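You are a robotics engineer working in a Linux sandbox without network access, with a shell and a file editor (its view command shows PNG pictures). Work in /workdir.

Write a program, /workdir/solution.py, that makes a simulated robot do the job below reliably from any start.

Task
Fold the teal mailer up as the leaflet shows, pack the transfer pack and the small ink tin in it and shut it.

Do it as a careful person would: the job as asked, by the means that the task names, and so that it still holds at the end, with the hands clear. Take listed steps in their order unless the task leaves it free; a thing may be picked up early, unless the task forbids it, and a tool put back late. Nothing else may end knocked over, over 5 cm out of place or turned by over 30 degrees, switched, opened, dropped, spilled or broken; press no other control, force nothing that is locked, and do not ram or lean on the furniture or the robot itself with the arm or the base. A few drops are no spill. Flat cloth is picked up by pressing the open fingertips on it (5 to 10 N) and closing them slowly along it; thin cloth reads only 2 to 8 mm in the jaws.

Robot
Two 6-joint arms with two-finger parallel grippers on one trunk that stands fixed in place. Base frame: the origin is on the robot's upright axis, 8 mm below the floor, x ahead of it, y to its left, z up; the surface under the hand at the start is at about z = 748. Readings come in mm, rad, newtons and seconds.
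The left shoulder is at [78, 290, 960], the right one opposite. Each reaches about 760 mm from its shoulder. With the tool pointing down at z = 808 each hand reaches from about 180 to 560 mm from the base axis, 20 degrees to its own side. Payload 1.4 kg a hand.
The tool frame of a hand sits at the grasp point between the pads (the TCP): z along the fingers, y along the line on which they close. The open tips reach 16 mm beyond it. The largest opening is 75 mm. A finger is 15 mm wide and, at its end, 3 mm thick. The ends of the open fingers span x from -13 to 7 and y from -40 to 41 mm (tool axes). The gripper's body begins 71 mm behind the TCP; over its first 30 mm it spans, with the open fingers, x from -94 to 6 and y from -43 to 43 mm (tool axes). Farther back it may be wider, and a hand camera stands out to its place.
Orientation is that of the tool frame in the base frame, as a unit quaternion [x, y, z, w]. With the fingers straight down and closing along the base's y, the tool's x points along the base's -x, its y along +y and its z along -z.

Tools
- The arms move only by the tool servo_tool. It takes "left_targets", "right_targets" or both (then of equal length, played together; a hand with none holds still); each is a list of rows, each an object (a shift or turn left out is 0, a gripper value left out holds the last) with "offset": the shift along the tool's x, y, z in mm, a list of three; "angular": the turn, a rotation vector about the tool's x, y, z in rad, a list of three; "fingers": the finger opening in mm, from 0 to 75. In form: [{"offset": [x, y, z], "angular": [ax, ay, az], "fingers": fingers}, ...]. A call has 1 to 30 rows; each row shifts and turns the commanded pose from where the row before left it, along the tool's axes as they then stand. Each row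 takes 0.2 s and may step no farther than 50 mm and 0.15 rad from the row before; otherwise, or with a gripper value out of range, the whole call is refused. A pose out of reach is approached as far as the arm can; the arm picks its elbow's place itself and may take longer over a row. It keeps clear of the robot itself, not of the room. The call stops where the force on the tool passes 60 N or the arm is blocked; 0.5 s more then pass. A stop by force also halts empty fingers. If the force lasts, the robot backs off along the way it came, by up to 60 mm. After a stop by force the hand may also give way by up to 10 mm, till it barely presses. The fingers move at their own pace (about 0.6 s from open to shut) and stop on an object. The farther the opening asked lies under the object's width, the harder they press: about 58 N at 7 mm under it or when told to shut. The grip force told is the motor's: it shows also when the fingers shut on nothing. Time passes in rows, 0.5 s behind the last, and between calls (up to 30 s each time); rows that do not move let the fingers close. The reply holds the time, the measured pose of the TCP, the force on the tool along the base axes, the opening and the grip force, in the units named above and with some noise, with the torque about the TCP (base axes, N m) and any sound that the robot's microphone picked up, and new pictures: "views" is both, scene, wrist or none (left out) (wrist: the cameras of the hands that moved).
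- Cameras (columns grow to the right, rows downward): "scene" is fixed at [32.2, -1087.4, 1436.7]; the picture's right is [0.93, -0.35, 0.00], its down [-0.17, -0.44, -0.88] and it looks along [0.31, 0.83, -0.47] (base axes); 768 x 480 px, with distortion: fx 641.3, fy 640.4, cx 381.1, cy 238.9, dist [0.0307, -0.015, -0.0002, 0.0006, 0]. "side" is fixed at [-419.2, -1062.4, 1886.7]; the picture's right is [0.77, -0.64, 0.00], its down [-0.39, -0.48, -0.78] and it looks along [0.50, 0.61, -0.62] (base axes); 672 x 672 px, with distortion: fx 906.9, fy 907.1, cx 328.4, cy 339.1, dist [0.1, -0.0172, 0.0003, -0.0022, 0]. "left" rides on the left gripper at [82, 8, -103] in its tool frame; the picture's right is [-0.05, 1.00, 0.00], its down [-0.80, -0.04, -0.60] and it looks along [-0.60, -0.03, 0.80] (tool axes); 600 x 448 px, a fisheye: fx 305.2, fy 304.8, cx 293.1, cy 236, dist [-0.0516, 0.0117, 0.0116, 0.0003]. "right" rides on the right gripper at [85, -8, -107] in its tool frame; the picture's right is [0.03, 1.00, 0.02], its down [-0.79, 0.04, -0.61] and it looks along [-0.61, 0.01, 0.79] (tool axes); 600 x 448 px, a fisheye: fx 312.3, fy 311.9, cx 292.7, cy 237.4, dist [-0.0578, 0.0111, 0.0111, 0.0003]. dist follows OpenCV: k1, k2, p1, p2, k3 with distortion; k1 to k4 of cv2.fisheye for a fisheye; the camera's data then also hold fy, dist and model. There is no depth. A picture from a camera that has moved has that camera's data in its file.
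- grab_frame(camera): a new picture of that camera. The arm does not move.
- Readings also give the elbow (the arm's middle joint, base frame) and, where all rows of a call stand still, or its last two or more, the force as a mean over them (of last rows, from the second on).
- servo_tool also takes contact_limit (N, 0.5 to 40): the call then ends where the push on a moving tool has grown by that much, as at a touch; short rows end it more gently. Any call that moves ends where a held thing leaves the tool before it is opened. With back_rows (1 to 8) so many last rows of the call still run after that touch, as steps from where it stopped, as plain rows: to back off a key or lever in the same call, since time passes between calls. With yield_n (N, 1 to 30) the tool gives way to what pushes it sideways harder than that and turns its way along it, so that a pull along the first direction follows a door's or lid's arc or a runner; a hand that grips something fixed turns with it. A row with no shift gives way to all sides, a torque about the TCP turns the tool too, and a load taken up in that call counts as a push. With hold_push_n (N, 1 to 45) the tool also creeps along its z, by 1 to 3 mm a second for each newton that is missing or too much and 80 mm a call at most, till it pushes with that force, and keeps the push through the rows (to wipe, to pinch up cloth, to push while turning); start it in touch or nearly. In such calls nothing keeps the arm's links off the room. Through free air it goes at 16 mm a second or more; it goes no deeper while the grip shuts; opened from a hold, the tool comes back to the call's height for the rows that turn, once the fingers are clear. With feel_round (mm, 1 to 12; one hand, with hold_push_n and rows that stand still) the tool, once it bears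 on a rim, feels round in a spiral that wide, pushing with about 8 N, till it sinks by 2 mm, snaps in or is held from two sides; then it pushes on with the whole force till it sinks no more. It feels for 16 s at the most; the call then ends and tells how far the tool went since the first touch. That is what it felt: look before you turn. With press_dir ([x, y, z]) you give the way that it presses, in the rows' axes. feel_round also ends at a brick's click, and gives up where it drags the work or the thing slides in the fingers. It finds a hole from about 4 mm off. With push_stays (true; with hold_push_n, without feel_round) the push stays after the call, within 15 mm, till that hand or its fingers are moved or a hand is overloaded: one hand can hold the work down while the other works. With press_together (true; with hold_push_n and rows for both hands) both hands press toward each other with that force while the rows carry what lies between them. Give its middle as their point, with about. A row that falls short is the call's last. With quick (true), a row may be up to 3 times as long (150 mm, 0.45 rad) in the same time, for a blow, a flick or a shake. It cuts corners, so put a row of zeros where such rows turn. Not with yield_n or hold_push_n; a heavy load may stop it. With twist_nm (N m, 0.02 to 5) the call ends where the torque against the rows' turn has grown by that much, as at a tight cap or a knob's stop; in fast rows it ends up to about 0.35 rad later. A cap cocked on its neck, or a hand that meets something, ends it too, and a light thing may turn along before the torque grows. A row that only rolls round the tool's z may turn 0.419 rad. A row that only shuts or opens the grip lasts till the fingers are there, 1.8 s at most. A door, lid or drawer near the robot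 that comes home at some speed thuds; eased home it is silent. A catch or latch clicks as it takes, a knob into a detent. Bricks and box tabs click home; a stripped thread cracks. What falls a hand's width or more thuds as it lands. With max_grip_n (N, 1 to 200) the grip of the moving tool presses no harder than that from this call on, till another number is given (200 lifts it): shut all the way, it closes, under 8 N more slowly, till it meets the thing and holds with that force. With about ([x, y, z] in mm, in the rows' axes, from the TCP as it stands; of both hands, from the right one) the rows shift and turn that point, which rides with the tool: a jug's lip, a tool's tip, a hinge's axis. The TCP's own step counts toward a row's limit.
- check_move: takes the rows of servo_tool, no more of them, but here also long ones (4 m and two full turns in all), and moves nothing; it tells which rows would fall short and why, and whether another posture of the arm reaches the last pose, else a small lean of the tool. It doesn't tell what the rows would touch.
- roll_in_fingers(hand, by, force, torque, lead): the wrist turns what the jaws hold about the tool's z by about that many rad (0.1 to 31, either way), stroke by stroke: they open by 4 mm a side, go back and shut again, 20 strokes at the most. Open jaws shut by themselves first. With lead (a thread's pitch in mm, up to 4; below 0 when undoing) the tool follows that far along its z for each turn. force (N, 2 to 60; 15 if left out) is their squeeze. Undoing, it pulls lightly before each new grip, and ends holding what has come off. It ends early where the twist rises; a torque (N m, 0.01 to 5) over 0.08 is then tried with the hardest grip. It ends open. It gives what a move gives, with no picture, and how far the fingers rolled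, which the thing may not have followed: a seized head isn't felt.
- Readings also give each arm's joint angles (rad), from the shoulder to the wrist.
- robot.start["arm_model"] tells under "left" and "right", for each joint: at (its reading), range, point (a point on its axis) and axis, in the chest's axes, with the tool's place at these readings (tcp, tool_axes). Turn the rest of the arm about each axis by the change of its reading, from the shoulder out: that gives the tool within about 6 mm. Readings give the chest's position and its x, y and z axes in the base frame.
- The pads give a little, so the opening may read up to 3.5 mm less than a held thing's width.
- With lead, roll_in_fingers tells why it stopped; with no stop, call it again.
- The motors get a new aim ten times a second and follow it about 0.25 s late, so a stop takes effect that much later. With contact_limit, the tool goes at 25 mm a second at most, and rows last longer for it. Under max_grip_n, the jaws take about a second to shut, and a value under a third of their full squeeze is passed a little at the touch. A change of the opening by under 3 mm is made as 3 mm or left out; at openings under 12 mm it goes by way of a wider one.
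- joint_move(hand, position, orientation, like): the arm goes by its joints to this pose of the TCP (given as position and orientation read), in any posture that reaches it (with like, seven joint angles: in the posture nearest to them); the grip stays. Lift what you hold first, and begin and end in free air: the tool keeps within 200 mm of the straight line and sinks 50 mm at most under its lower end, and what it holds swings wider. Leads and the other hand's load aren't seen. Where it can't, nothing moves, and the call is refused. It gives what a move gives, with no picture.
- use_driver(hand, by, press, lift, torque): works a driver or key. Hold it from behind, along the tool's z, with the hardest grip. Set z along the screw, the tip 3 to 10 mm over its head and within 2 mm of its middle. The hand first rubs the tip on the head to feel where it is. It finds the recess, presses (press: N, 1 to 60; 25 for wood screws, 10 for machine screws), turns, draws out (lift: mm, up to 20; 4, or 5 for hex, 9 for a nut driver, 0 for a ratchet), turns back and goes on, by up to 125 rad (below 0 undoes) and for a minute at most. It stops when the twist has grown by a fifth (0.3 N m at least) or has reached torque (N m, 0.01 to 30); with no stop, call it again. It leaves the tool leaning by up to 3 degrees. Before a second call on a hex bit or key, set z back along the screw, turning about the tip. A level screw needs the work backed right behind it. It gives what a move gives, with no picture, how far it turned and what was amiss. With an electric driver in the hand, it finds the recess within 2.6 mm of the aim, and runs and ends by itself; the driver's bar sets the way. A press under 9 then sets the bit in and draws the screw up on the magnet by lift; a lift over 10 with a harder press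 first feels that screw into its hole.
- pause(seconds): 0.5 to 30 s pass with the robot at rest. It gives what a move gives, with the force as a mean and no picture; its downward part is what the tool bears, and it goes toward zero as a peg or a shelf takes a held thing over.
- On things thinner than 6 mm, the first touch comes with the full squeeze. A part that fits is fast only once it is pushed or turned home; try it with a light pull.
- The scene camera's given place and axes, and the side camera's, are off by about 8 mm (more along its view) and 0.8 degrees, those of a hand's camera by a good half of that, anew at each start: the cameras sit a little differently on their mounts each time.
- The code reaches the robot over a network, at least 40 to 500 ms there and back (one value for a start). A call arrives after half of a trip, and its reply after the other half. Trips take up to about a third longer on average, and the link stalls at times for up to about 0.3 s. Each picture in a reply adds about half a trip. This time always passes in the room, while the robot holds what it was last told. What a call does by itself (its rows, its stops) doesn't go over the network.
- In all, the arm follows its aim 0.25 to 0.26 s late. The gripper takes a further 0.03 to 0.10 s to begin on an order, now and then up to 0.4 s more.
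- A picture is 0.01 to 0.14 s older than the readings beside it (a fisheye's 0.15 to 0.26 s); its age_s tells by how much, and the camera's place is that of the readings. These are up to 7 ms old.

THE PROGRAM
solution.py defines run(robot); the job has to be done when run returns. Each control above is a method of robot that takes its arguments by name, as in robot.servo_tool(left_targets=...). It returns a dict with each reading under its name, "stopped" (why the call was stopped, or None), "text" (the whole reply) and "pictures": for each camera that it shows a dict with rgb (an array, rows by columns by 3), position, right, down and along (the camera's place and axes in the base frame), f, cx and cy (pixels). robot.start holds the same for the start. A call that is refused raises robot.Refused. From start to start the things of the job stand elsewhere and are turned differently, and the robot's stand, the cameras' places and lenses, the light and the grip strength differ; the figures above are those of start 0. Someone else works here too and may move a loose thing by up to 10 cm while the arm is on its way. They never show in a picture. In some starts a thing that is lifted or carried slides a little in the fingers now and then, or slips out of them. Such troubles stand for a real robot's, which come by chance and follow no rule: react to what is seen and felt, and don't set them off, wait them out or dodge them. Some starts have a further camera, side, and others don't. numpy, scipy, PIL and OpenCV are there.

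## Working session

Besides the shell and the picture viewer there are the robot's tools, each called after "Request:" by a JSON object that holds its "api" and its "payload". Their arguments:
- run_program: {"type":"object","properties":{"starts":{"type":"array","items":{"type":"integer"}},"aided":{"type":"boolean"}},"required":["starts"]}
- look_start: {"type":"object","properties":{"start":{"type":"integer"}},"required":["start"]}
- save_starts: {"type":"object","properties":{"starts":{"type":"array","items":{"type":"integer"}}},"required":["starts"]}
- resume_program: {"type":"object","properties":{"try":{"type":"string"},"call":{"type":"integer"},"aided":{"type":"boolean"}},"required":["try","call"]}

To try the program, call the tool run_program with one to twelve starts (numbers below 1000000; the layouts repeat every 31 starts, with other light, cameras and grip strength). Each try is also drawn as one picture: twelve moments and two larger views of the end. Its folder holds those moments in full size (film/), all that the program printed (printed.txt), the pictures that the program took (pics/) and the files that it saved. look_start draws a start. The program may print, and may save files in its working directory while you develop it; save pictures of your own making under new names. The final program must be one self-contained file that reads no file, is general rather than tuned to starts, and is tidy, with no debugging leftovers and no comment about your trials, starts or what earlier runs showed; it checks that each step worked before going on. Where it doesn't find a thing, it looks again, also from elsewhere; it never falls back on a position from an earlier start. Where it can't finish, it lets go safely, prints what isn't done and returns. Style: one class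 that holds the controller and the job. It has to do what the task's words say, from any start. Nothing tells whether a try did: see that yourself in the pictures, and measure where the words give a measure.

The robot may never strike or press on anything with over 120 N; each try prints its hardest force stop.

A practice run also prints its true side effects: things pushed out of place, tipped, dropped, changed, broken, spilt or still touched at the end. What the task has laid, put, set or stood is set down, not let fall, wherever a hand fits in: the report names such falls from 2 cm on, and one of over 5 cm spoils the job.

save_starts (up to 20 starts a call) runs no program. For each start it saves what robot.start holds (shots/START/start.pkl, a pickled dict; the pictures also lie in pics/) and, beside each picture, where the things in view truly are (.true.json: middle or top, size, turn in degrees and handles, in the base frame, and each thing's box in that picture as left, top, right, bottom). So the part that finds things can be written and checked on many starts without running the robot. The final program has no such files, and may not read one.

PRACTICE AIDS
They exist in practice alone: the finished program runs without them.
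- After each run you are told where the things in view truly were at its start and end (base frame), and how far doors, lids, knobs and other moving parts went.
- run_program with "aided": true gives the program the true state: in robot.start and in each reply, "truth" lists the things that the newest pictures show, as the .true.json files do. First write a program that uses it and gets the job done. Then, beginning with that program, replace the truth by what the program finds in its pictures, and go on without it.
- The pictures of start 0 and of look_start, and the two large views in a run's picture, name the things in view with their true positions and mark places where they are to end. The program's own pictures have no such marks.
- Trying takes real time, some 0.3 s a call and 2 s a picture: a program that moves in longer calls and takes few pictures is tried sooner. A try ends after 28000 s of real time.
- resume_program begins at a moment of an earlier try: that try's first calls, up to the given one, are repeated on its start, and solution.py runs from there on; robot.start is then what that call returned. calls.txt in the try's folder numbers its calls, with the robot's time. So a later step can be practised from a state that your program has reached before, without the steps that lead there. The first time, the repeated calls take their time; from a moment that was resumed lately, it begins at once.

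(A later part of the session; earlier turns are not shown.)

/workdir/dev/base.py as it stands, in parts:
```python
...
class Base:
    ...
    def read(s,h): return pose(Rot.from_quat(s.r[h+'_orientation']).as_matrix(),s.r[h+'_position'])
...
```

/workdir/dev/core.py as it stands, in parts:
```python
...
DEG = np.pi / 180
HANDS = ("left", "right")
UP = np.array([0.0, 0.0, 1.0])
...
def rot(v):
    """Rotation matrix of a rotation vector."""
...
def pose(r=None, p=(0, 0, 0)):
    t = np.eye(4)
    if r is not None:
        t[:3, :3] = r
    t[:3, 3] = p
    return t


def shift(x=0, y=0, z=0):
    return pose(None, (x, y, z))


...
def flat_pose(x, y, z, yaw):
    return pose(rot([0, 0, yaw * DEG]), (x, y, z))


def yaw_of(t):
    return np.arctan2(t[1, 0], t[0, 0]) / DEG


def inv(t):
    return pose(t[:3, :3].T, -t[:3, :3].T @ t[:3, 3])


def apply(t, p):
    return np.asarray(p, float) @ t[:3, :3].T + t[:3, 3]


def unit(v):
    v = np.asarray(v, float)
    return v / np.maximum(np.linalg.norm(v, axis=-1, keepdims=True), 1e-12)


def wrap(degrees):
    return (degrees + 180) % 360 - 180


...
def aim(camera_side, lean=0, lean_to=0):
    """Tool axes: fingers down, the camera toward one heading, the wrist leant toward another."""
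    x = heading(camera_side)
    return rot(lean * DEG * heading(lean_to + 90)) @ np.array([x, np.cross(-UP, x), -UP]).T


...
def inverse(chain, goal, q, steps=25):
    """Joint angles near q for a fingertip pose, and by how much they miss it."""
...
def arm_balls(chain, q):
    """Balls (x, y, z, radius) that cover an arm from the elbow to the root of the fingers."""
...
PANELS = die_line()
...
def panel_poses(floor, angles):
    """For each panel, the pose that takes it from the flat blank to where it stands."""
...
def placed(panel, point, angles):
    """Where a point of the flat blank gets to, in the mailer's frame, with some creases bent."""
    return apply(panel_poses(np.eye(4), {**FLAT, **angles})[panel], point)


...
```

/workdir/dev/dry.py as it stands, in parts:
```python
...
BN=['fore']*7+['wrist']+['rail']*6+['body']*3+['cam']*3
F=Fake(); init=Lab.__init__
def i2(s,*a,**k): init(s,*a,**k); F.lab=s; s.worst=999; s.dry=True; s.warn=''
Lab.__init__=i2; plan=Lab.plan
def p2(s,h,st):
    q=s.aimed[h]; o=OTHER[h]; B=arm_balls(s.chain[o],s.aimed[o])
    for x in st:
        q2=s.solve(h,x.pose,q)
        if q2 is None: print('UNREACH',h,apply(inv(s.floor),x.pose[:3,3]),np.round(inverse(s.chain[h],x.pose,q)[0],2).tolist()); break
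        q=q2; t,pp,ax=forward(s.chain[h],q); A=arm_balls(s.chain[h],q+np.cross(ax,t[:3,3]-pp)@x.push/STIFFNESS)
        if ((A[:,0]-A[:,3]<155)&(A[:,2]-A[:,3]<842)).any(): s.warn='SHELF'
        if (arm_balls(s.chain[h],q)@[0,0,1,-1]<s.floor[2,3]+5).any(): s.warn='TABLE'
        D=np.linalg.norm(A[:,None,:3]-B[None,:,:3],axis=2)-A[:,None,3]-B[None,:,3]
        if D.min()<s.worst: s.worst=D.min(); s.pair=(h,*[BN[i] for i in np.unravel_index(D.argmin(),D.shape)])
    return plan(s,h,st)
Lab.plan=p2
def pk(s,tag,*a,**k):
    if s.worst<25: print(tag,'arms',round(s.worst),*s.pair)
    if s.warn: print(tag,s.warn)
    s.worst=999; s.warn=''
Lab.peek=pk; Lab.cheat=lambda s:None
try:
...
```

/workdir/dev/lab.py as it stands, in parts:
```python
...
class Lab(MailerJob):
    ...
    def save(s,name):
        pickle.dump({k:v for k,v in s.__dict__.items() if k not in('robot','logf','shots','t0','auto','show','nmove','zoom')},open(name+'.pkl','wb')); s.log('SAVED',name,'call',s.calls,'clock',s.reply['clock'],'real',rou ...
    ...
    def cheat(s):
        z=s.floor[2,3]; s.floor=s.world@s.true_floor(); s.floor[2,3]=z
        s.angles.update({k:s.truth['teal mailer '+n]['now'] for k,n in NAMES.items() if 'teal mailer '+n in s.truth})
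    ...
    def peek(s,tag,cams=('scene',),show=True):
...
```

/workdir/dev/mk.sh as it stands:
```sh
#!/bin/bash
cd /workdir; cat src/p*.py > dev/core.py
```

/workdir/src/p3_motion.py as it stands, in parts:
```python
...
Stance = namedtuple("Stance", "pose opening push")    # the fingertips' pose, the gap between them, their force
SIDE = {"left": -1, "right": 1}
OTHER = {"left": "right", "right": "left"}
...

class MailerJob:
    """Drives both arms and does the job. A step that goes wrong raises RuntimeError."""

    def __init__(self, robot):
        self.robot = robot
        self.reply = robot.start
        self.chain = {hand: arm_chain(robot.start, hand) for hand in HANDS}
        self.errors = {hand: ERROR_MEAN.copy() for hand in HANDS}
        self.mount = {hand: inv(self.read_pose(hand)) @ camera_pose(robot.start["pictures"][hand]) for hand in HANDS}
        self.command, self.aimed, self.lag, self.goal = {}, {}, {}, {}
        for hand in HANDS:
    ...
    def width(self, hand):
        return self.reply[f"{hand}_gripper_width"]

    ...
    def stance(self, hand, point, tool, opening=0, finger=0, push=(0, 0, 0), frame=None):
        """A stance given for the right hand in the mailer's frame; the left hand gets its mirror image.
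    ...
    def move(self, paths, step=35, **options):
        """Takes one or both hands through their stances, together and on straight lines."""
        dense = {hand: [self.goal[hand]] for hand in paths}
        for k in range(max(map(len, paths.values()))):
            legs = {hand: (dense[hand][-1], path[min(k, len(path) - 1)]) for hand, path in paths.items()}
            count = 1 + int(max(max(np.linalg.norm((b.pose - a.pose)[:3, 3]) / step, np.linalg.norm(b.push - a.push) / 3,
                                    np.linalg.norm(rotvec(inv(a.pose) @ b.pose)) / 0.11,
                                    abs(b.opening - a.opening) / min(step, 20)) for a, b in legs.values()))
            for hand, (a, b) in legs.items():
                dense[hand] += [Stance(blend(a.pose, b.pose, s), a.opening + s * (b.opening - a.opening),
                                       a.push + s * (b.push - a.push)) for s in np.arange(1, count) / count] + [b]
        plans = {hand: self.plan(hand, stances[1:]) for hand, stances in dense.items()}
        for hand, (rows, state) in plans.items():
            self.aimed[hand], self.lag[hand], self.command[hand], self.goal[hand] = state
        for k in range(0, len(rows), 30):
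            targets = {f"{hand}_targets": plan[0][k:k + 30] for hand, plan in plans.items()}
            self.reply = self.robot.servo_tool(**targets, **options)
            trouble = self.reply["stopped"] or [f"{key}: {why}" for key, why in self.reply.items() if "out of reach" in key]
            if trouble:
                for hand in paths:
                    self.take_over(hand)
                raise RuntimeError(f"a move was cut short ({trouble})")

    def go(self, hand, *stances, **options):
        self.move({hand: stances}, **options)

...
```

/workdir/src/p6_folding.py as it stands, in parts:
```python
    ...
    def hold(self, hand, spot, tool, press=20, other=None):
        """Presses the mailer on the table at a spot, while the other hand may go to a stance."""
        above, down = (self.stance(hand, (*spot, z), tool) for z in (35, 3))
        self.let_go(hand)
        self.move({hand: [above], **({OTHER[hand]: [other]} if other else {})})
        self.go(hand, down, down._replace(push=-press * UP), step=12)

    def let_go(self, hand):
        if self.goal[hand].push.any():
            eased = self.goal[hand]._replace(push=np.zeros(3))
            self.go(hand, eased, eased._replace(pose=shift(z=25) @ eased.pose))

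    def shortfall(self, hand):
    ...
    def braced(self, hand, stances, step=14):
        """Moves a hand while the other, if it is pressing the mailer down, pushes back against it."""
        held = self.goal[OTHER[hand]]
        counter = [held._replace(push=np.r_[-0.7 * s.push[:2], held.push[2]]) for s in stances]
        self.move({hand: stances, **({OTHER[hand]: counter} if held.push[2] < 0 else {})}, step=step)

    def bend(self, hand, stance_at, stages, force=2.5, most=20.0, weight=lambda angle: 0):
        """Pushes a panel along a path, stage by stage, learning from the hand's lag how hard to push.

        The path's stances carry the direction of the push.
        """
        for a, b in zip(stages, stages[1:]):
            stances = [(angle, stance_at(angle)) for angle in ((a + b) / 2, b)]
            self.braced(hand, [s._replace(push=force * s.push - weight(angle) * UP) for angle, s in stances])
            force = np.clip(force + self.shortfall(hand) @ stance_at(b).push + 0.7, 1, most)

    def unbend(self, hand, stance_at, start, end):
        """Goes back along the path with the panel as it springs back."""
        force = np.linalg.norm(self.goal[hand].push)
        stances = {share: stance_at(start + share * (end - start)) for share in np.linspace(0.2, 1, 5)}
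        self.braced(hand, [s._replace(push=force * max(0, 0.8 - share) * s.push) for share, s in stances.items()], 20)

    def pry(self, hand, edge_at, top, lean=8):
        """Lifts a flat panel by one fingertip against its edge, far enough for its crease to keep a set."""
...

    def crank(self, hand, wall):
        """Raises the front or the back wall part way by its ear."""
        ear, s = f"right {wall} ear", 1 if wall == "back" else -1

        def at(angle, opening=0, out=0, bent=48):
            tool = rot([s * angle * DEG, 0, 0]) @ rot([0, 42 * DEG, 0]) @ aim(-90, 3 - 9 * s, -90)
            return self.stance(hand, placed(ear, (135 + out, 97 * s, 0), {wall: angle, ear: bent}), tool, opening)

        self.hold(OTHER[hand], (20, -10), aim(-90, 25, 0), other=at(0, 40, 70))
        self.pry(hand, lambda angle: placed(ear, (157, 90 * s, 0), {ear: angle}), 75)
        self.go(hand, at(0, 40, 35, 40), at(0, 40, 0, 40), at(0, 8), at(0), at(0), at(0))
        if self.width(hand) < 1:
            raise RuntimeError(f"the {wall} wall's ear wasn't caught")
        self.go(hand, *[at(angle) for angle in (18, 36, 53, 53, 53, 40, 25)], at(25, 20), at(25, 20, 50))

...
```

View /workdir/v/m.png

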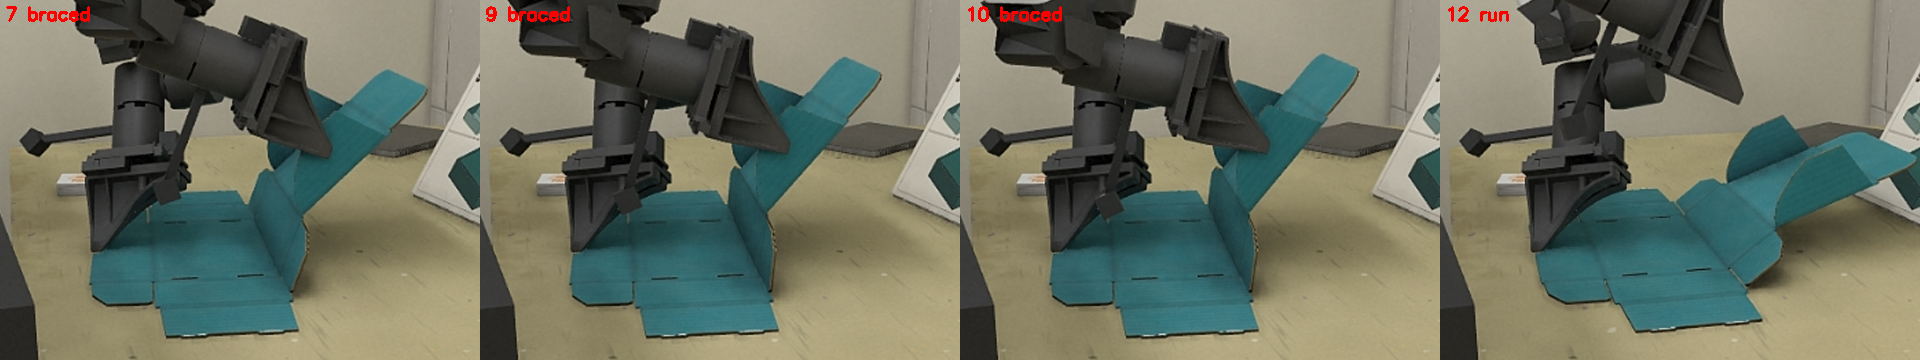

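```bash
cd /workdir && cp solution.py dev/x_zfold.py
python3 - <<'E'
t=open('src/p6_folding.py').read()
t=t[:t.index("    def crank(")]
t=t.replace("force=2.5, most=20.0, weight=lambda angle: 0):","force=2.5, most=20.0):").replace("""            stances = [(angle, stance_at(angle)) for angle in ((a + b) / 2, b)]
            self.braced(hand, [s._replace(push=force * s.push - weight(angle) * UP) for angle, s in stances])
""","""            self.braced(hand, [pushing(stance_at(angle), force) for angle in ((a + b) / 2, b)])
""").replace("""        stances = {share: stance_at(start + share * (end - start)) for share in np.linspace(0.2, 1, 5)}
        self.braced(hand, [s._replace(push=force * max(0, 0.8 - share) * s.push) for share, s in stances.items()], 20)
""","""        self.braced(hand, [pushing(stance_at(start + share * (end - start)), force * max(0, 0.8 - share))
                           for share in np.linspace(0.2, 1, 5)], 20)
""")
t+='''    def crease(self, hand, flap):
        """Folds a wing or a back ear of the flat blank right over, so that it springs back to upright."""
        panel = f"right {flap}"
        edge, y, lean, spot, tool = {"wing": (146.5, 192, 30, (55, 160), aim(-60, 34, -35)),
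                                     "back ear": (157, 88, 14, (40, 60), aim(-80, 28, -25))}[flap]

        def on_flap(x, z, angle):
            return placed(panel, (x, y, z), {panel: angle})

        def at(angle):
            over, past = np.interp(angle, (70, 95), (0, 1)), max(angle - 90, 0) * DEG
            point = (1 - over) * (on_flap(edge, -2, angle) - 14 * UP) + over * on_flap(edge - 14, -4, angle)
            tool = rot([0, np.interp(angle, (90, 150), (10, 22)) * DEG, 0]) @ aim(-90, lean, -90)
            return self.stance(hand, point, tool, np.interp(angle, (70, 130), (70, 25)), -1, (-np.cos(past), 0, -np.sin(past)))

        self.hold(OTHER[hand], spot, tool, other=raised(at(0), 70))
        self.pry(hand, lambda angle: on_flap(edge, 0, angle), 75, lean)
        self.go(hand, pushing(at(17), 0))
        self.bend(hand, at, [17, 50, 85, 120, 150, 178, 178], force=1.5)
        self.unbend(hand, at, 178, 60)
        self.go(hand, raised(at(60), 50))
        self.angles[f"{hand} {flap}"] = 90.0

    def lift_front(self, hand):
        """Raises the front wall a little by its ear."""
        ear = "right front ear"

        def at(angle, opening=0, out=0, bent=48):
            tool = rot([-angle * DEG, 0, 0]) @ rot([0, 42 * DEG, 0]) @ aim(-90, 12, -90)
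            return self.stance(hand, placed(ear, (135 + out, -97, 0), {"front": angle, ear: bent}), tool, opening)

        self.hold(OTHER[hand], (20, -10), aim(-90, 25, 0), other=at(0, 40, 70))
        self.pry(hand, lambda angle: placed(ear, (157, -90, 0), {ear: angle}), 75)
        self.go(hand, at(0, 40, 35, 40), at(0, 40, 0, 40), at(0, 8), at(0), at(0), at(0))
        if self.width(hand) < 1:
            raise RuntimeError("the front wall's ear wasn't caught")
        self.go(hand, *[at(angle) for angle in (18, 36, 53, 53, 53, 40, 25)], at(25, 20), at(25, 20, 50))
        self.angles.update({"front": 25.0, f"{hand} front ear": 32.0})

    def push_front(self, hand, start, top):
        """Pushes the front wall inward from one angle to another."""
        def at(angle, out=0):
            over, past = np.interp(angle, (70, 95), (0, 1)), max(angle - 90, 0) * DEG
            point = ((1 - over) * (placed("front", (22, -124.4, -2), {"front": angle}) - (0, out, 14))
                     + over * placed("front", (22, -111, -4), {"front": angle}))
            tool = rot([np.interp(angle, (90, 150), (10, 22)) * DEG, 0, 0]) @ aim(0, 42, 0)
            return self.stance(hand, point, tool, np.interp(angle, (70, 130), (70, 25)), 1, (0, np.cos(past), -np.sin(past)))

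        self.go(hand, raised(at(start, 12), 70), pushing(at(start, 12), 0))
        self.bend(hand, at, [start - 7] + [a for a in (45, 65, 85, 105, 125, 145, 162, 177) if start < a < top] + [top])
        self.unbend(hand, at, top, 0.4 * top)
        self.go(hand, raised(at(0.4 * top, 5), 70))
        self.angles["front"] = 0.5 * top

    def flatten_ear(self, hand):
        """Straightens the ear by which the front wall was lifted; bent, it would prop the wall up."""
        def at(wall, ear, off=0):
            point = placed("right front ear", (146, -85, 4 + off), {"front": wall, "right front ear": ear})
            return self.stance(hand, point, aim(-90, 5, 0))

        self.go(hand, raised(at(50, 30, 20), 50), at(50, 30, 20))
        self.go(hand, at(48, 15), at(45, 0), at(42, -12), at(50, 30, 20), step=10)
        self.go(hand, raised(at(50, 30, 20), 50))

    def fold_ear(self, hand):
        """Sweeps a front ear round with one finger and squeezes it against the standing wall."""
        ear = "right front ear"

        def at(angle):
            point = placed(ear, (134, -93, -2), {"front": 90, ear: angle}) + (7 * np.sin(max(angle, 0) * DEG), 0, 0)
            push = (-1.5 * np.sin(angle * DEG), max(0, np.cos(angle * DEG)), 0)
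            return self.stance(hand, point, aim(0, 38, 0), point[1] + 65 if angle > 80 else 38, -1, push)

        shut = self.stance(hand, (70, -60, 30), aim(0, 38, 0))
        self.hold(OTHER[hand], (30, 15), aim(-70, 30, -10), other=raised(at(-80), 50))
        self.go(hand, pushing(at(-80), 0))
        self.braced(hand, [at(angle) for angle in range(-60, 61, 20)])
        self.braced(hand, [at(angle) for angle in range(80, 141, 20)])
        self.braced(hand, [shut._replace(opening=8), shut, shut, shut])
        self.go(hand, pushing(at(90), 0), raised(at(85), 50))
        self.angles[f"{hand} front ear"] = 90.0
'''
t=t.replace("""        above, down = (self.stance(hand, (*spot, z), tool) for z in (35, 3))
        self.let_go(hand)
        self.move({hand: [above], **({OTHER[hand]: [other]} if other else {})})
        self.go(hand, down, down._replace(push=-press * UP), step=12)
""","""        down = self.stance(hand, (*spot, 3), tool, push=-UP)
        self.let_go()
        self.move({hand: [raised(down, 75), raised(down, 12)], **({OTHER[hand]: [other]} if other else {})})
        self.go(hand, pushing(down, 0), pushing(down, press), step=12)
""").replace("""    def let_go(self, hand):
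        if self.goal[hand].push.any():
            eased = self.goal[hand]._replace(push=np.zeros(3))
            self.go(hand, eased, eased._replace(pose=shift(z=25) @ eased.pose))
""","""    def let_go(self):
        for hand in HANDS:
            if self.goal[hand].push.any():
                self.go(hand, pushing(self.goal[hand], 0), raised(self.goal[hand], 75))
""")
open('src/p6_folding.py','w').write(t)
t=open('src/p3_motion.py').read()
t=t.replace('''

class MailerJob''','''

def pushing(stance, factor):
    return stance._replace(push=factor * stance.push)


def raised(stance, height):
    return Stance(shift(z=height) @ stance.pose, stance.opening, np.zeros(3))


class MailerJob''')
open('src/p3_motion.py','w').write(t)
t=open('dev/dry.py').read()
t=t.replace("        D=np.linalg.norm(A[:,None","""        A0=arm_balls(s.chain[h],inverse(s.chain[h],x.pose,q)[0])
        for n,t in panel_poses(s.floor,s.angles).items():
            p=apply(inv(t),A0[:,:3]); ol=PANELS[n][3].astype(np.float32)
            d=np.hypot([max(0,-cv2.pointPolygonTest(ol,(float(a),float(b)),True)) for a,b in p[:,:2]],p[:,2])-1.5-A0[:,3]
            if d.min()<s.card[0]: s.card=(round(d.min()),h,BN[d.argmin()],n)
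        D=np.linalg.norm(A[:,None""").replace("s.worst=999; s.dry=True","s.card=(6,); s.worst=999; s.dry=True").replace("    s.worst=999; s.warn=''\nLab","    if len(s.card)>1: print(tag,'card',*s.card)\n    s.card=(6,); s.worst=999; s.warn=''\nLab")
t=t.replace("Lab.peek=pk;","""def mv(s,*a,**k):
    MailerJob.move(s,*a,**k); f=[f for f in traceback.extract_stack() if f.name not in('mv','go')]; pk(s,'>'.join(x.name for x in f[2:])+f':{f[-1].lineno}')
Lab.move=mv; Lab.peek=pk;""")
open('dev/dry.py','w').write(t)
E
cat > solution.py <<'E'
import sys; sys.path.insert(0,'/workdir/dev')
from lab import *
def run(robot):
    s=Lab(robot,'038*/w'); S=s.stance; R,L='right','left'
    for h in(R,L): s.crease(h,'back ear'); s.peek('ear',show=False)
    s.lift_front(R); s.peek('lift',show=False)
    s.hold(L,(35,25),aim(-70,36,-5)); s.push_front(R,22,95); s.peek('p',show=False); s.flatten_ear(R); s.peek('f',show=False); s.push_front(R,35,178); s.peek('front'); s.save('f')
    s.auto=('scene',); s.show=(3,4,5,6,7)
    for h in(R,L): s.fold_ear(h)
    s.save('e')
E
python3 dev/dry.py
```

```text
crease>hold:695 card 0 right rail right back ear
crease>bend>braced:712 card 0 right rail right back ear
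crease>bend>braced:712 card 0 right rail right back ear
crease>bend>braced:712 card 0 right rail right back ear
crease>bend>braced:712 card 0 right rail right back ear
crease>bend>braced:712 card 0 right rail right back ear
crease>bend>braced:712 card 0 right rail right back ear
crease>unbend>braced:712 card 0 right rail right back ear
lift_front>hold>let_go:700 card 0 right rail right back ear
lift_front>hold:695 card 0 left rail left back ear
hold>let_go:700 card 0 left rail left back ear
hold:695 card -6 left rail left back ear
push_front>bend>braced:712 card -6 left rail left back ear
push_front>bend>braced:712 card -6 left rail left back ear
push_front>bend>braced:712 card -6 left rail left back ear
push_front>bend>braced:712 card -6 left rail left back ear
push_front>unbend>braced:712 card -6 left rail left back ear
push_front>bend>braced:712 card -6 left rail left back ear
push_front>bend>braced:712 card -6 left rail left back ear
push_front>bend>braced:712 card -6 left rail left back ear
push_front>bend>braced:712 card -6 left rail left back ear
push_front>bend>braced:712 card -6 left rail left back ear
push_front>bend>braced:712 card -6 left rail left back ear
push_front>bend>braced:712 card -6 left rail left back ear
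push_front>bend>braced:712 card -6 left rail left back ear
push_front>bend>braced:712 card -6 left rail left back ear
push_front>unbend>braced:712 card -6 left rail left back ear
fold_ear>hold>let_go:700 card -6 left rail left back ear
fold_ear>hold:694 arms 17 right rail rail
dry ok
```

```bash
cd /workdir && sed -i 's/^def pk(s,tag,\*a,\*\*k):/seen=set()\ndef print(*a):\n    if a not in seen: seen.add(a); builtins.print(*a)\ndef pk(s,tag,*a,**k):/; s/^    if a not in seen: seen.add(a)/    if str(a) not in seen: seen.add(str(a))/' dev/dry.py && sed -i 's/if a not in seen: seen.add(a)/if str(a) not in seen: seen.add(str(a))/' dev/dry.py
cat > solution.py <<'E'
import sys; sys.path.insert(0,'/workdir/dev')
from lab import *
def run(robot):
    s=Lab(robot,'038*/w'); S=s.stance; R,L='right','left'
    s.lift_front(R); s.peek('lift',show=False)
    s.hold(L,(35,25),aim(-70,36,-5)); s.push_front(R,22,95); s.peek('p',show=False); s.flatten_ear(R); s.peek('f',show=False); s.push_front(R,35,178); s.peek('front'); s.save('f')
    s.auto=('scene',); s.show=(3,4,5,6,7)
    for h in(R,L): s.fold_ear(h)
    s.auto=None
    for h in(L,R): s.crease(h,'back ear'); s.peek('ear')
    s.save('e')
E
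python3 dev/dry.py
```

```text
push_front>bend>braced:712 card 5 right cam right front ear
fold_ear>hold>let_go:700 card 2 left cam left front ear
fold_ear>hold:694 arms 17 right rail rail
crease>hold:695 card 6 right cam front
crease>bend>braced:712 card 6 right cam front
crease>unbend>braced:712 card 6 right cam front
crease>hold>let_go:700 card 6 right cam front
crease>hold:695 card 0 left rail left back ear
crease>bend>braced:712 card 0 left rail left back ear
crease>unbend>braced:712 card 0 left rail left back ear
dry ok
```

```bash
cd /workdir && sed -i 's/(40, 60), aim(-80, 28, -25)/(40, 66), aim(-80, 24, -25)/' src/p6_folding.py && python3 dev/dry.py
```

```text
push_front>bend>braced:712 card 5 right cam right front ear
fold_ear>hold>let_go:700 card 2 left cam left front ear
fold_ear>hold:694 arms 17 right rail rail
crease>hold:695 card 1 left rail left back ear
crease>bend>braced:712 card 1 left rail left back ear
crease>unbend>braced:712 card 1 left rail left back ear
dry ok
```

Request:
{"api": "resume_program", "payload": {"try": "038_start8", "call": 116, "aided": true}}

```text
start 8: the program ran to its end; ended at 311 s after 100 calls; force stops 0; side effects: order box is still touched; picture: runs/041_start8/film.png
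truly, at the start (base frame, mm): teal mailer middle [378.0, -43.0, 740.0], turned -82.0 degrees; transfer pack middle [332.0, 269.0, 748.0], turned -17.0 degrees; teal mailer inside top [382.0, -43.0, 742.0], turned -82.0 degrees; small ink tin middle [333.0, -390.0, 749.0], turned 147.0 degrees; teal mailer left wall top middle [356.0, 125.0, 740.0], turned to 0.0 degrees (shut 90.0, open 0.0); teal mailer left outer wall middle [361.0, 90.0, 740.0], turned to 0.0 degrees (shut 90.0, open 0.0); teal mailer left inner wall middle [352.0, 159.0, 740.0], turned to 0.0 degrees (shut 90.0, open 0.0); teal mailer left front ear middle [271.0, 71.0, 740.0], turned to -0.0 degrees (shut 90.0, open 0.0); teal mailer right front ear middle [304.0, -182.0, 740.0], turned to -0.0 degrees (shut 90.0, open 0.0); teal mailer left back ear middle [453.0, 95.0, 740.0], turned to 0.0 degrees (shut 90.0, open 0.0); teal mailer front wall middle [286.0, -56.0, 740.0], turned to 0.0 degrees (shut 90.0, open 0.0); teal mailer right outer wall middle [396.0, -177.0, 740.0], turned to 0.0 degrees (shut 90.0, open 0.0); teal mailer right wall top middle [401.0, -212.0, 740.0], turned to 0.0 degrees (shut 90.0, open 0.0); teal mailer right inner wall middle [405.0, -246.0, 740.0], turned to 0.0 degrees (shut 90.0, open 0.0); teal mailer back wall middle [471.0, -31.0, 740.0], turned to -0.0 degrees (shut 90.0, open 0.0); teal mailer right back ear middle [486.0, -158.0, 740.0], turned to 0.0 degrees (shut 90.0, open 0.0)
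truly, at the end (base frame, mm): teal mailer middle [419.0, -11.0, 740.0], turned -92.0 degrees; transfer pack middle [332.0, 270.0, 748.0], turned -17.0 degrees; teal mailer inside top [423.0, -11.0, 742.0], turned -92.0 degrees; small ink tin middle [333.0, -390.0, 749.0], turned 147.0 degrees; teal mailer back wall middle [512.0, -14.0, 740.0], turned to 0.0 degrees (shut 90.0, open 0.0); teal mailer left back ear middle [514.0, 85.0, 768.0], turned to 93.2 degrees (shut 90.0, open 0.0); teal mailer right back ear middle [507.0, -112.0, 768.0], turned to 93.3 degrees (shut 90.0, open 0.0); teal mailer left outer wall middle [423.0, 124.0, 741.0], turned to 0.0 degrees (shut 90.0, open 0.0); teal mailer front wall middle [357.0, -9.0, 772.0], turned to 90.4 degrees (shut 90.0, open 0.0); teal mailer right outer wall middle [414.0, -145.0, 741.0], turned to 0.3 degrees (shut 90.0, open 0.0); teal mailer left wall top middle [424.0, 159.0, 741.0], turned to 1.2 degrees (shut 90.0, open 0.0); teal mailer lid middle [603.0, -16.0, 741.0], turned to 0.0 degrees (shut 90.0, open 0.0); teal mailer left front ear middle [364.0, 119.0, 771.0], turned to 4.7 degrees (shut 90.0, open 0.0); teal mailer left lid wing middle [607.0, 74.0, 764.0], turned to 92.8 degrees (shut 90.0, open 0.0); teal mailer right lid wing middle [601.0, -107.0, 764.0], turned to 94.6 degrees (shut 90.0, open 0.0); teal mailer right wall top middle [413.0, -180.0, 741.0], turned to 1.1 degrees (shut 90.0, open 0.0)
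truly, parts that move: teal mailer left wall top turns from 90 (shut) to 0 (open) degrees: 0 at the start, 0 to 2.5 on the way, 1.2 at the end; teal mailer left outer wall turns from 90 (shut) to 0 (open) degrees: 0 at the start, -3.2 to 1 on the way, 0 at the end; teal mailer left inner wall turns from 90 (shut) to 0 (open) degrees: 0 at the start, 0 to 0 on the way, 0 at the end; teal mailer left front ear turns from 90 (shut) to 0 (open) degrees: -0 at the start, -78.9 to 19.2 on the way, 4.7 at the end; teal mailer right front ear turns from 90 (shut) to 0 (open) degrees: -0 at the start, -78.9 to 47.6 on the way, -0.9 at the end; teal mailer left back ear turns from 90 (shut) to 0 (open) degrees: 0 at the start, 0 to 172 on the way, 93.2 at the end; teal mailer front wall turns from 90 (shut) to 0 (open) degrees: 0 at the start, 0 to 162 on the way, 90.4 at the end; teal mailer right outer wall turns from 90 (shut) to 0 (open) degrees: 0 at the start, -4.5 to 0.8 on the way, 0.3 at the end
```

```bash
cd /workdir && ./L
```

```text
/workdir/runs/041_start8
lift | F=23 Rfe=33 | box[-1 0 0] l[22 -14 -2] e[2 -4 -5] f[2 2 19] r[156 -66 71] e[-1 1 -1] f[0 2 -2] w20
p | F=44 Lw=93 Rfe=33 | box[0 0 0] l[34 22 -1] e[-1 -3 -4] f[2 0 19] r[21 -81 99] e[-1 1 0] f[1 -1 -3] w71
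f | F=33 Rfe=11 | box[0 0 0] l[34 22 -1] e[-1 -3 -4] f[1 -1 18] r[129 -42 94] e[1 1 -2] f[0 0 -2]
front | F=90 Lbe=1 Lfe=-41 Lw=93 Rfe=-41 | box[0 2 0] yaw1 l[34 22 -1] e[-1 -3 -4] f[2 0 17] r[20 -55 121] e[-2 0 0] f[1 -1 -2] w70
SAVED f call 152 clock 225.5 real 85
1 let_go | F=90 Lbe=1 Lfe=-41 Lw=93 Rfe=-41 Rt=1 | box[0 2 0] yaw1 l[35 23 78] e[0 -2 0] f[-1 0 -1] r[21 -55 121] e[-1 -1 0] f[1 1 -2] w70
2 hold | F=90 Lbe=1 Lfe=-41 Rfe=-41 Rt=1 | box[0 2 0] yaw1 l[30 15 16] e[0 0 1] f[0 0 0] r[104 -114 81] e[1 0 0] f[-1 1 -1] w38
3 hold | F=90 Lbe=1 Lfe=-41 Rfe=-41 Rt=1 | box[0 2 0] yaw1 l[31 11 -1] e[1 -4 -4] f[1 1 19] r[104 -114 81] e[1 0 0] f[-1 2 -1] w38
4 fold_ear | F=90 Lbe=1 Lfe=-41 Lw=93 Rfe=-39 Rt=1 | box[0 2 0] yaw1 l[31 11 -1] e[1 -4 -4] f[1 0 20] r[103 -115 28] e[0 0 -4] f[1 0 1] w38
5 braced | F=102 Lbe=1 Lfe=-41 Lw=93 Rfe=13 Ro=-1 Rt=1 | box[0 2 1] yaw1 l[31 11 -1] e[1 -4 -4] f[3 2 20] r[128 -67 32] e[3 -15 0] f[4 -7 6] w38
6 braced | F=106 Lbe=1 Lfe=-41 Lw=93 Rfe=13 Ro=-2 Rt=2 | box[0 2 1] yaw1 l[31 12 -1] e[1 -3 -4] f[3 1 20] r[87 -70 25] e[8 -18 -7] f[3 -4 2] w27
7 braced | F=97 Lbe=1 Lfe=-41 Lw=93 Rfe=4 Rt=1 | box[0 2 0] yaw1 l[31 11 -1] e[1 -4 -4] f[2 2 21] r[75 -68 25] e[5 -8 -5] f[1 1 0]
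8 fold_ear | F=91 Lbe=1 Lfe=-41 Rt=1 | box[2 7 0] yaw4 l[30 15 -1] e[0 0 -4] f[1 2 20] r[107 -47 83] e[-4 -1 2] f[-1 0 -2] w37
9 let_go | F=90 Lbe=1 Lfe=-41 Rt=1 | box[3 7 0] yaw4 l[28 14 79] e[-2 -1 1] f[-1 0 -2] r[108 -47 83] e[-4 -1 1] f[-1 -1 -1] w37
10 hold | F=90 Lfe=-41 Rt=1 | box[3 7 0] yaw4 l[104 -115 82] e[0 -1 1] f[-1 2 -1] w38 r[31 15 13] e[1 0 -2] f[1 -1 0]
11 hold | F=90 Lfe=-41 Rt=1 | box[3 7 0] yaw4 l[104 -115 82] e[0 -1 1] f[0 2 0] w38 r[32 14 0] e[2 -1 -3] f[3 2 22]
12 fold_ear | F=90 Lfe=-29 Rt=1 | box[3 7 0] yaw4 l[104 -115 32] e[0 -1 1] f[0 -1 2] w38 r[32 13 0] e[2 -2 -3] f[3 1 21]
13 braced | F=102 Lbe=1 Lfe=19 Lo=-2 Lt=2 Rt=1 | box[3 7 1] yaw4 tilt1 l[129 -70 34] e[5 -18 2] f[7 -7 8] w38 r[32 14 0] e[2 -1 -3] f[5 -1 22]
14 braced | F=104 Lbe=1 Lfe=19 Lo=-3 Lt=2 Rbe=1 Rfe=-1 Ro=1 Rt=1 | box[3 7 2] yaw4 tilt1 l[98 -74 26] e[19 -23 -6] f[6 -2 4] w27 r[32 14 1] e[2 -1 -2] f[4 -1 21]
15 braced | F=97 Lbe=1 Lfe=12 Lt=1 Rbe=1 Rfe=-1 Ro=1 Rt=1 | box[3 7 0] yaw4 l[77 -69 26] e[7 -9 -4] f[1 1 0] r[32 14 0] e[2 -1 -3] f[2 -1 21]
16 fold_ear | F=91 Lbe=1 Lfe=5 Lt=1 Rbe=1 Rfe=-1 Ro=1 Rt=1 | box[0 13 0] yaw1 l[110 -49 82] e[-2 -3 1] f[-1 1 -2] w37 r[30 17 0] e[0 2 -3] f[3 0 21]
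ear | F=90 Lbe=93 Lt=1 Lw=93 Rbe=1 Rfe=-1 Ro=1 Rt=1 Rw=95 | box[0 13 0] yaw1 l[94 87 90] e[-2 -1 -1] f[1 -3 -1] w70 r[40 64 -1] e[0 -2 -4] f[3 -1 22]
ear | F=90 Lbe=93 Lfe=5 Lt=1 Lw=93 Rbe=93 Rt=1 Rw=95 | box[0 13 0] yaw1 l[40 61 -2] e[0 -5 -5] f[2 2 21] r[96 89 88] e[0 1 -3] f[-1 2 0] w70
SAVED e call 216 clock 310.8 real 190
```

View /workdir/v/m.png

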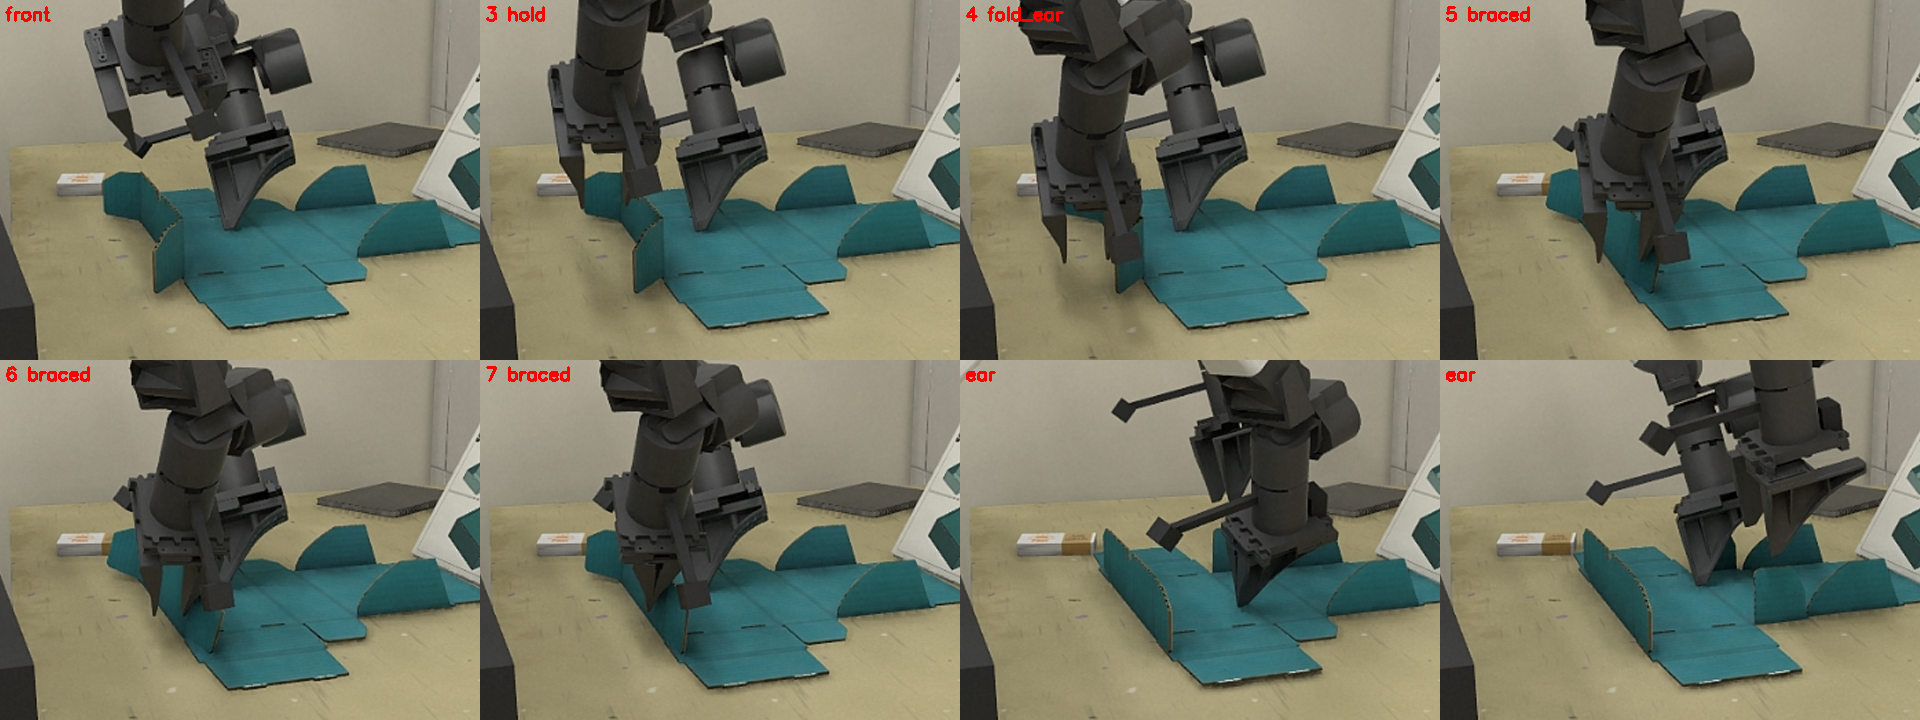

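```bash
cd /workdir && python3 - <<'E'
t=open('src/p6_folding.py').read()
t=t[:t.index("    def fold_ear(")]
t+='''    def turn_ear(self, hand, start, end):
        """Turns a front ear on the standing wall, pinched from above. The wrist needs two goes for all the way."""
        ear = "right front ear"

        def at(angle, opening=0):
            point = placed(ear, (141, -95, 0), {"front": 88, ear: angle})
            return self.stance(hand, point, rot([2 * DEG, 0, 0]) @ aim(angle - 180 * (end > 90)), opening)

        rest = 0.56 * end - 6
        self.hold(OTHER[hand], (40, 20), aim(-70, 30, -10), other=raised(at(start, 40), 60))
        self.go(hand, at(start, 40), at(start, 8), at(start), at(start), at(start))
        self.go(hand, *[at(angle) for angle in np.linspace(start, end, 8)], at(end), at(end))
        self.go(hand, *[at(angle) for angle in np.linspace(end, rest, 5)], at(rest, 20), raised(at(rest, 20), 60))
        self.angles[f"{hand} front ear"] = rest

    def back_ear(self, hand, angle, lean, opening=0, out=0):
        """The stance that pinches an upright back ear, with the back wall at an angle."""
        tool = aim(-90, lean, -90)
        point = placed("right back ear", (130, 90, 0), {"back": angle, "right back ear": 90}) - out * tool[:, 2]
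        return self.stance(hand, point, tool, opening)

    def raise_back(self, hand):
        """Raises the back wall by its ears, hand over hand. The given hand is left holding it upright."""
        first, half = OTHER[hand], 46
        self.let_go()
        self.move({first: [self.back_ear(first, 0, 8, 50, 70)], hand: [self.back_ear(hand, half, 6, 50, 70)]})
        self.go(first, *[self.back_ear(first, 0, 8, opening) for opening in (50, 8, 0, 0, 0)])
        self.go(first, *[self.back_ear(first, a, 8 + a)._replace(push=-3 * UP) for a in np.linspace(0, half, 4)])
        self.go(hand, *[self.back_ear(hand, half, 6, opening) for opening in (50, 8, 0, 0, 0)])
        self.go(first, self.back_ear(first, half, 8 + half), self.back_ear(first, half, 8 + half, 40), self.back_ear(first, half, 20, 40, 80))
        self.go(hand, *[self.back_ear(hand, a, 6 + a - half)._replace(push=-a / 10 * UP) for a in np.linspace(half, 94, 5)])
'''
open('src/p6_folding.py','w').write(t)
E
cat > solution.py <<'E'
import sys; sys.path.insert(0,'/workdir/dev')
from lab import *
def run(robot):
    s=Lab(robot,'041*/f'); S=s.stance; R,L='right','left'
    s.auto=('scene',); s.show=(5,11)
    for h in(R,L):
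        s.turn_ear(h,-41,56); s.turn_ear(h,25,162); s.auto=None; s.peek('t',show=False); s.cheat()
    for h in(L,R): s.crease(h,'back ear'); s.peek('ear',show=False)
    s.cheat(); s.save('e'); s.auto=('scene',); s.show=(16,19)
    s.raise_back(L); s.save('b')
E
python3 dev/dry.py
```

```text
turn_ear>hold>let_go:700 card 2 left cam left front ear
UNREACH right [137.1 -45.   94.2] [0.63, 0.2, 2.13, 0.78, 1.59, -2.09]
RuntimeError("the right hand can't reach [ 344. -144.  838.]") [('run', 7), ('turn_ear', 814), ('hold', 694), ('mv', 57), ('move', 549), ('p2', 46), ('plan', 524)]
```

```bash
cd /workdir && cat > dev/c6.py <<'E'
from chk import *
ear='right front ear'
for cx in(360,400,420):
  s.floor=flat_pose(cx,0,Z,-90); ch=s.chain['right']; out=[]
  for e,k in((50,0),(60,0),(70,0),(20,1),(30,1),(40,1)):
    q=inverse(ch,s.stance('right',(100,0,100),aim(-70)).pose,s.aimed['right'],60)[0]
    for u in(.3,.6,1): q=inverse(ch,s.stance('right',placed(ear,(141,-95,0),{'front':88,ear:e}),aim(-70+u*(e-180*k+70))).pose,q,60)[0]
    out.append((e,round(q[5],2)))
  print(cx,out)
print(ch['point'].round(),ch['at'])
E
python3 dev/c6.py | sed 's/np.float64//g'
```

```text
360 [(50, (-1.73)), (60, (-1.91)), (70, (-2.08)), (20, (1.64)), (30, (1.47)), (40, (1.31))]
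400 [(50, (-1.81)), (60, (-1.99)), (70, (-2.16)), (20, (1.6)), (30, (1.42)), (40, (1.26))]
420 [(50, (-1.84)), (60, (-2.02)), (70, (-2.19)), (20, (1.57)), (30, (1.4)), (40, (1.24))]
[[  60. -300.  919.]
 [  78. -291.  960.]
 [ 111. -274. 1222.]
 [ 336. -161. 1216.]
 [ 372. -144. 1142.]
 [ 336. -161. 1107.]] [0.5 0.1 1.7 1.3 1.6 0.5]
```

```bash
cd /workdir && sed -i 's/s.turn_ear(h,-41,56); s.turn_ear(h,25,162)/s.turn_ear(h,-41,43); s.turn_ear(h,18,162)/' solution.py && python3 dev/dry.py
```

```text
turn_ear>hold>let_go:700 card 2 left cam left front ear
UNREACH right [139.  -49.8  94. ] [0.64, 0.19, 2.15, 0.78, 1.59, -2.07]
RuntimeError("the right hand can't reach [ 339. -146.  838.]") [('run', 7), ('turn_ear', 814), ('hold', 694), ('mv', 57), ('move', 549), ('p2', 46), ('plan', 524)]
```

```bash
cd /workdir && python3 - <<'E'
t=open('src/p3_motion.py').read()
a=t.index("            count = 1 + int("); b=t.index("        plans = {hand: self.plan")
t=t[:a]+'''            ends = {hand: [unpack(hand, stance) for stance in leg] for hand, leg in legs.items()}
            count = 1 + int(max(max(np.linalg.norm(d[:3]) / step, (np.linalg.norm(d[3:6]) + abs(d[6]) * DEG) / 0.125,
                                    abs(d[7]) / min(step, 20), np.linalg.norm(d[8:]) / 3)
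                                for d in (b - a for a, b in ends.values())))
            for hand, (a, b) in ends.items():
                dense[hand] += [Stance(pose(rot(x[3:6]) @ aim(x[6]), x[:3]), x[7], x[8:])
                                for x in np.linspace(a, b, count + 1)[1:-1]] + [legs[hand][1]]
'''+t[b:]
t=t.replace('''

class MailerJob''','''

def unpack(hand, stance):
    """A stance as numbers to go straight between: place, lean, the camera's heading, opening, push."""
    across = np.cross(-UP, stance.pose[:3, 2])
    lean = unit(across) * np.arctan2(np.linalg.norm(across), -stance.pose[2, 2])
    home = -140 * SIDE[hand]
    side = home + wrap(yaw_of(rot(-lean) @ stance.pose[:3, :3]) - home)
    return np.r_[stance.pose[:3, 3], lean, side, stance.opening, stance.push]


class MailerJob''')
open('src/p3_motion.py','w').write(t)
E
python3 dev/dry.py
```

```text
turn_ear>hold>let_go:710 card 2 left cam left front ear
turn_ear:826 arms 10 right rail rail
turn_ear:827 arms 10 right rail rail
turn_ear:826 arms 17 left rail rail
turn_ear:827 arms 18 left rail rail
crease>hold:705 card 1 left rail left back ear
crease>bend>braced:722 card 1 left rail left back ear
crease>unbend>braced:722 card 1 left rail left back ear
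raise_back>let_go:710 card 1 left rail left back ear
raise_back:842 card 3 right cam front
raise_back:844 card 6 right cam front
raise_back:845 TABLE
dry ok
```

```bash
cd /workdir && sed -i 's/(40, 20), aim(-70, 30, -10)/(52, 25), aim(-80, 34, -5)/; s/first, 0, 8,/first, 0, 3,/g; s/8 + a)/3 + a)/; s/8 + half/3 + half/g; s/half, 6,/half, 1,/g; s/6 + a - half/1 + a - half/; s/(130, 90, 0)/(131, 94, 0)/' src/p6_folding.py && python3 dev/dry.py | grep -v "back ear"
```

```text
turn_ear>hold>let_go:710 card 2 left cam left front ear
raise_back:842 card 6 right cam front
dry ok
```

Request:
{"api": "resume_program", "payload": {"try": "041_start8", "call": 152, "aided": true}}

```text
start 8: the program ran to its end; ended at 382 s after 84 calls; force stops 0; side effects: order box left dust is still touched; order box left back ear is still touched; order box flap is still touched; picture: runs/042_start8/film.png
truly, at the start (base frame, mm): teal mailer middle [378.0, -43.0, 740.0], turned -82.0 degrees; transfer pack middle [332.0, 269.0, 748.0], turned -17.0 degrees; teal mailer inside top [382.0, -43.0, 742.0], turned -82.0 degrees; small ink tin middle [333.0, -390.0, 749.0], turned 147.0 degrees; teal mailer left wall top middle [356.0, 125.0, 740.0], turned to 0.0 degrees (shut 90.0, open 0.0); teal mailer left outer wall middle [361.0, 90.0, 740.0], turned to 0.0 degrees (shut 90.0, open 0.0); teal mailer left inner wall middle [352.0, 159.0, 740.0], turned to 0.0 degrees (shut 90.0, open 0.0); teal mailer left front ear middle [271.0, 71.0, 740.0], turned to -0.0 degrees (shut 90.0, open 0.0); teal mailer right front ear middle [304.0, -182.0, 740.0], turned to -0.0 degrees (shut 90.0, open 0.0); teal mailer left back ear middle [453.0, 95.0, 740.0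], turned to 0.0 degrees (shut 90.0, open 0.0); teal mailer front wall middle [286.0, -56.0, 740.0], turned to 0.0 degrees (shut 90.0, open 0.0); teal mailer right outer wall middle [396.0, -177.0, 740.0], turned to 0.0 degrees (shut 90.0, open 0.0); teal mailer right wall top middle [401.0, -212.0, 740.0], turned to 0.0 degrees (shut 90.0, open 0.0); teal mailer right inner wall middle [405.0, -246.0, 740.0], turned to 0.0 degrees (shut 90.0, open 0.0); teal mailer back wall middle [471.0, -31.0, 740.0], turned to -0.0 degrees (shut 90.0, open 0.0); teal mailer right back ear middle [486.0, -158.0, 740.0], turned to 0.0 degrees (shut 90.0, open 0.0)
truly, at the end (base frame, mm): teal mailer middle [427.0, -17.0, 740.0], turned -91.0 degrees; transfer pack middle [331.0, 271.0, 748.0], turned -16.0 degrees; teal mailer inside top [431.0, -17.0, 742.0], turned -91.0 degrees; small ink tin middle [333.0, -390.0, 749.0], turned 147.0 degrees; teal mailer left back ear middle [461.0, 82.0, 770.0], turned to 90.6 degrees (shut 90.0, open 0.0); teal mailer right lid wing middle [467.0, -108.0, 866.0], turned to 94.6 degrees (shut 90.0, open 0.0); teal mailer left front ear middle [393.0, 86.0, 772.0], turned to 85.1 degrees (shut 90.0, open 0.0); teal mailer left lid wing middle [470.0, 81.0, 866.0], turned to 74.7 degrees (shut 90.0, open 0.0); teal mailer left outer wall middle [429.0, 118.0, 741.0], turned to 0.0 degrees (shut 90.0, open 0.0); teal mailer left wall top middle [429.0, 153.0, 741.0], turned to 0.1 degrees (shut 90.0, open 0.0); teal mailer right front ear middle [390.0, -119.0, 772.0], turned to 85.5 degrees (shut 90.0, open 0.0); teal mailer right back ear middle [458.0, -118.0, 770.0], turned to 89.3 degrees (shut 90.0, open 0.0); teal mailer lid middle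 [491.0, -18.0, 863.0], turned to -7.1 degrees (shut 90.0, open 0.0); teal mailer back wall middle [487.0, -18.0, 772.0], turned to 92.2 degrees (shut 90.0, open 0.0); teal mailer left inner wall middle [430.0, 187.0, 741.0], turned to 0.0 degrees (shut 90.0, open 0.0); teal mailer front wall middle [364.0, -16.0, 772.0], turned to 88.1 degrees (shut 90.0, open 0.0)
truly, parts that move: teal mailer left wall top turns from 90 (shut) to 0 (open) degrees: 0 at the start, 0 to 0.1 on the way, 0.1 at the end; teal mailer left outer wall turns from 90 (shut) to 0 (open) degrees: 0 at the start, 0 to 1 on the way, 0 at the end; teal mailer left inner wall turns from 90 (shut) to 0 (open) degrees: 0 at the start, 0 to 0 on the way, 0 at the end; teal mailer left front ear turns from 90 (shut) to 0 (open) degrees: -0 at the start, -78.9 to 160.7 on the way, 85.1 at the end; teal mailer right front ear turns from 90 (shut) to 0 (open) degrees: -0 at the start, -78.9 to 160.9 on the way, 85.5 at the end; teal mailer left back ear turns from 90 (shut) to 0 (open) degrees: 0 at the start, 0 to 172 on the way, 90.6 at the end; teal mailer front wall turns from 90 (shut) to 0 (open) degrees: 0 at the start, 0 to 162 on the way, 88.1 at the end; teal mailer right outer wall turns from 90 (shut) to 0 (open) degrees: 0 at the start, -4.5 to 0 on the way, 0 at the end
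```

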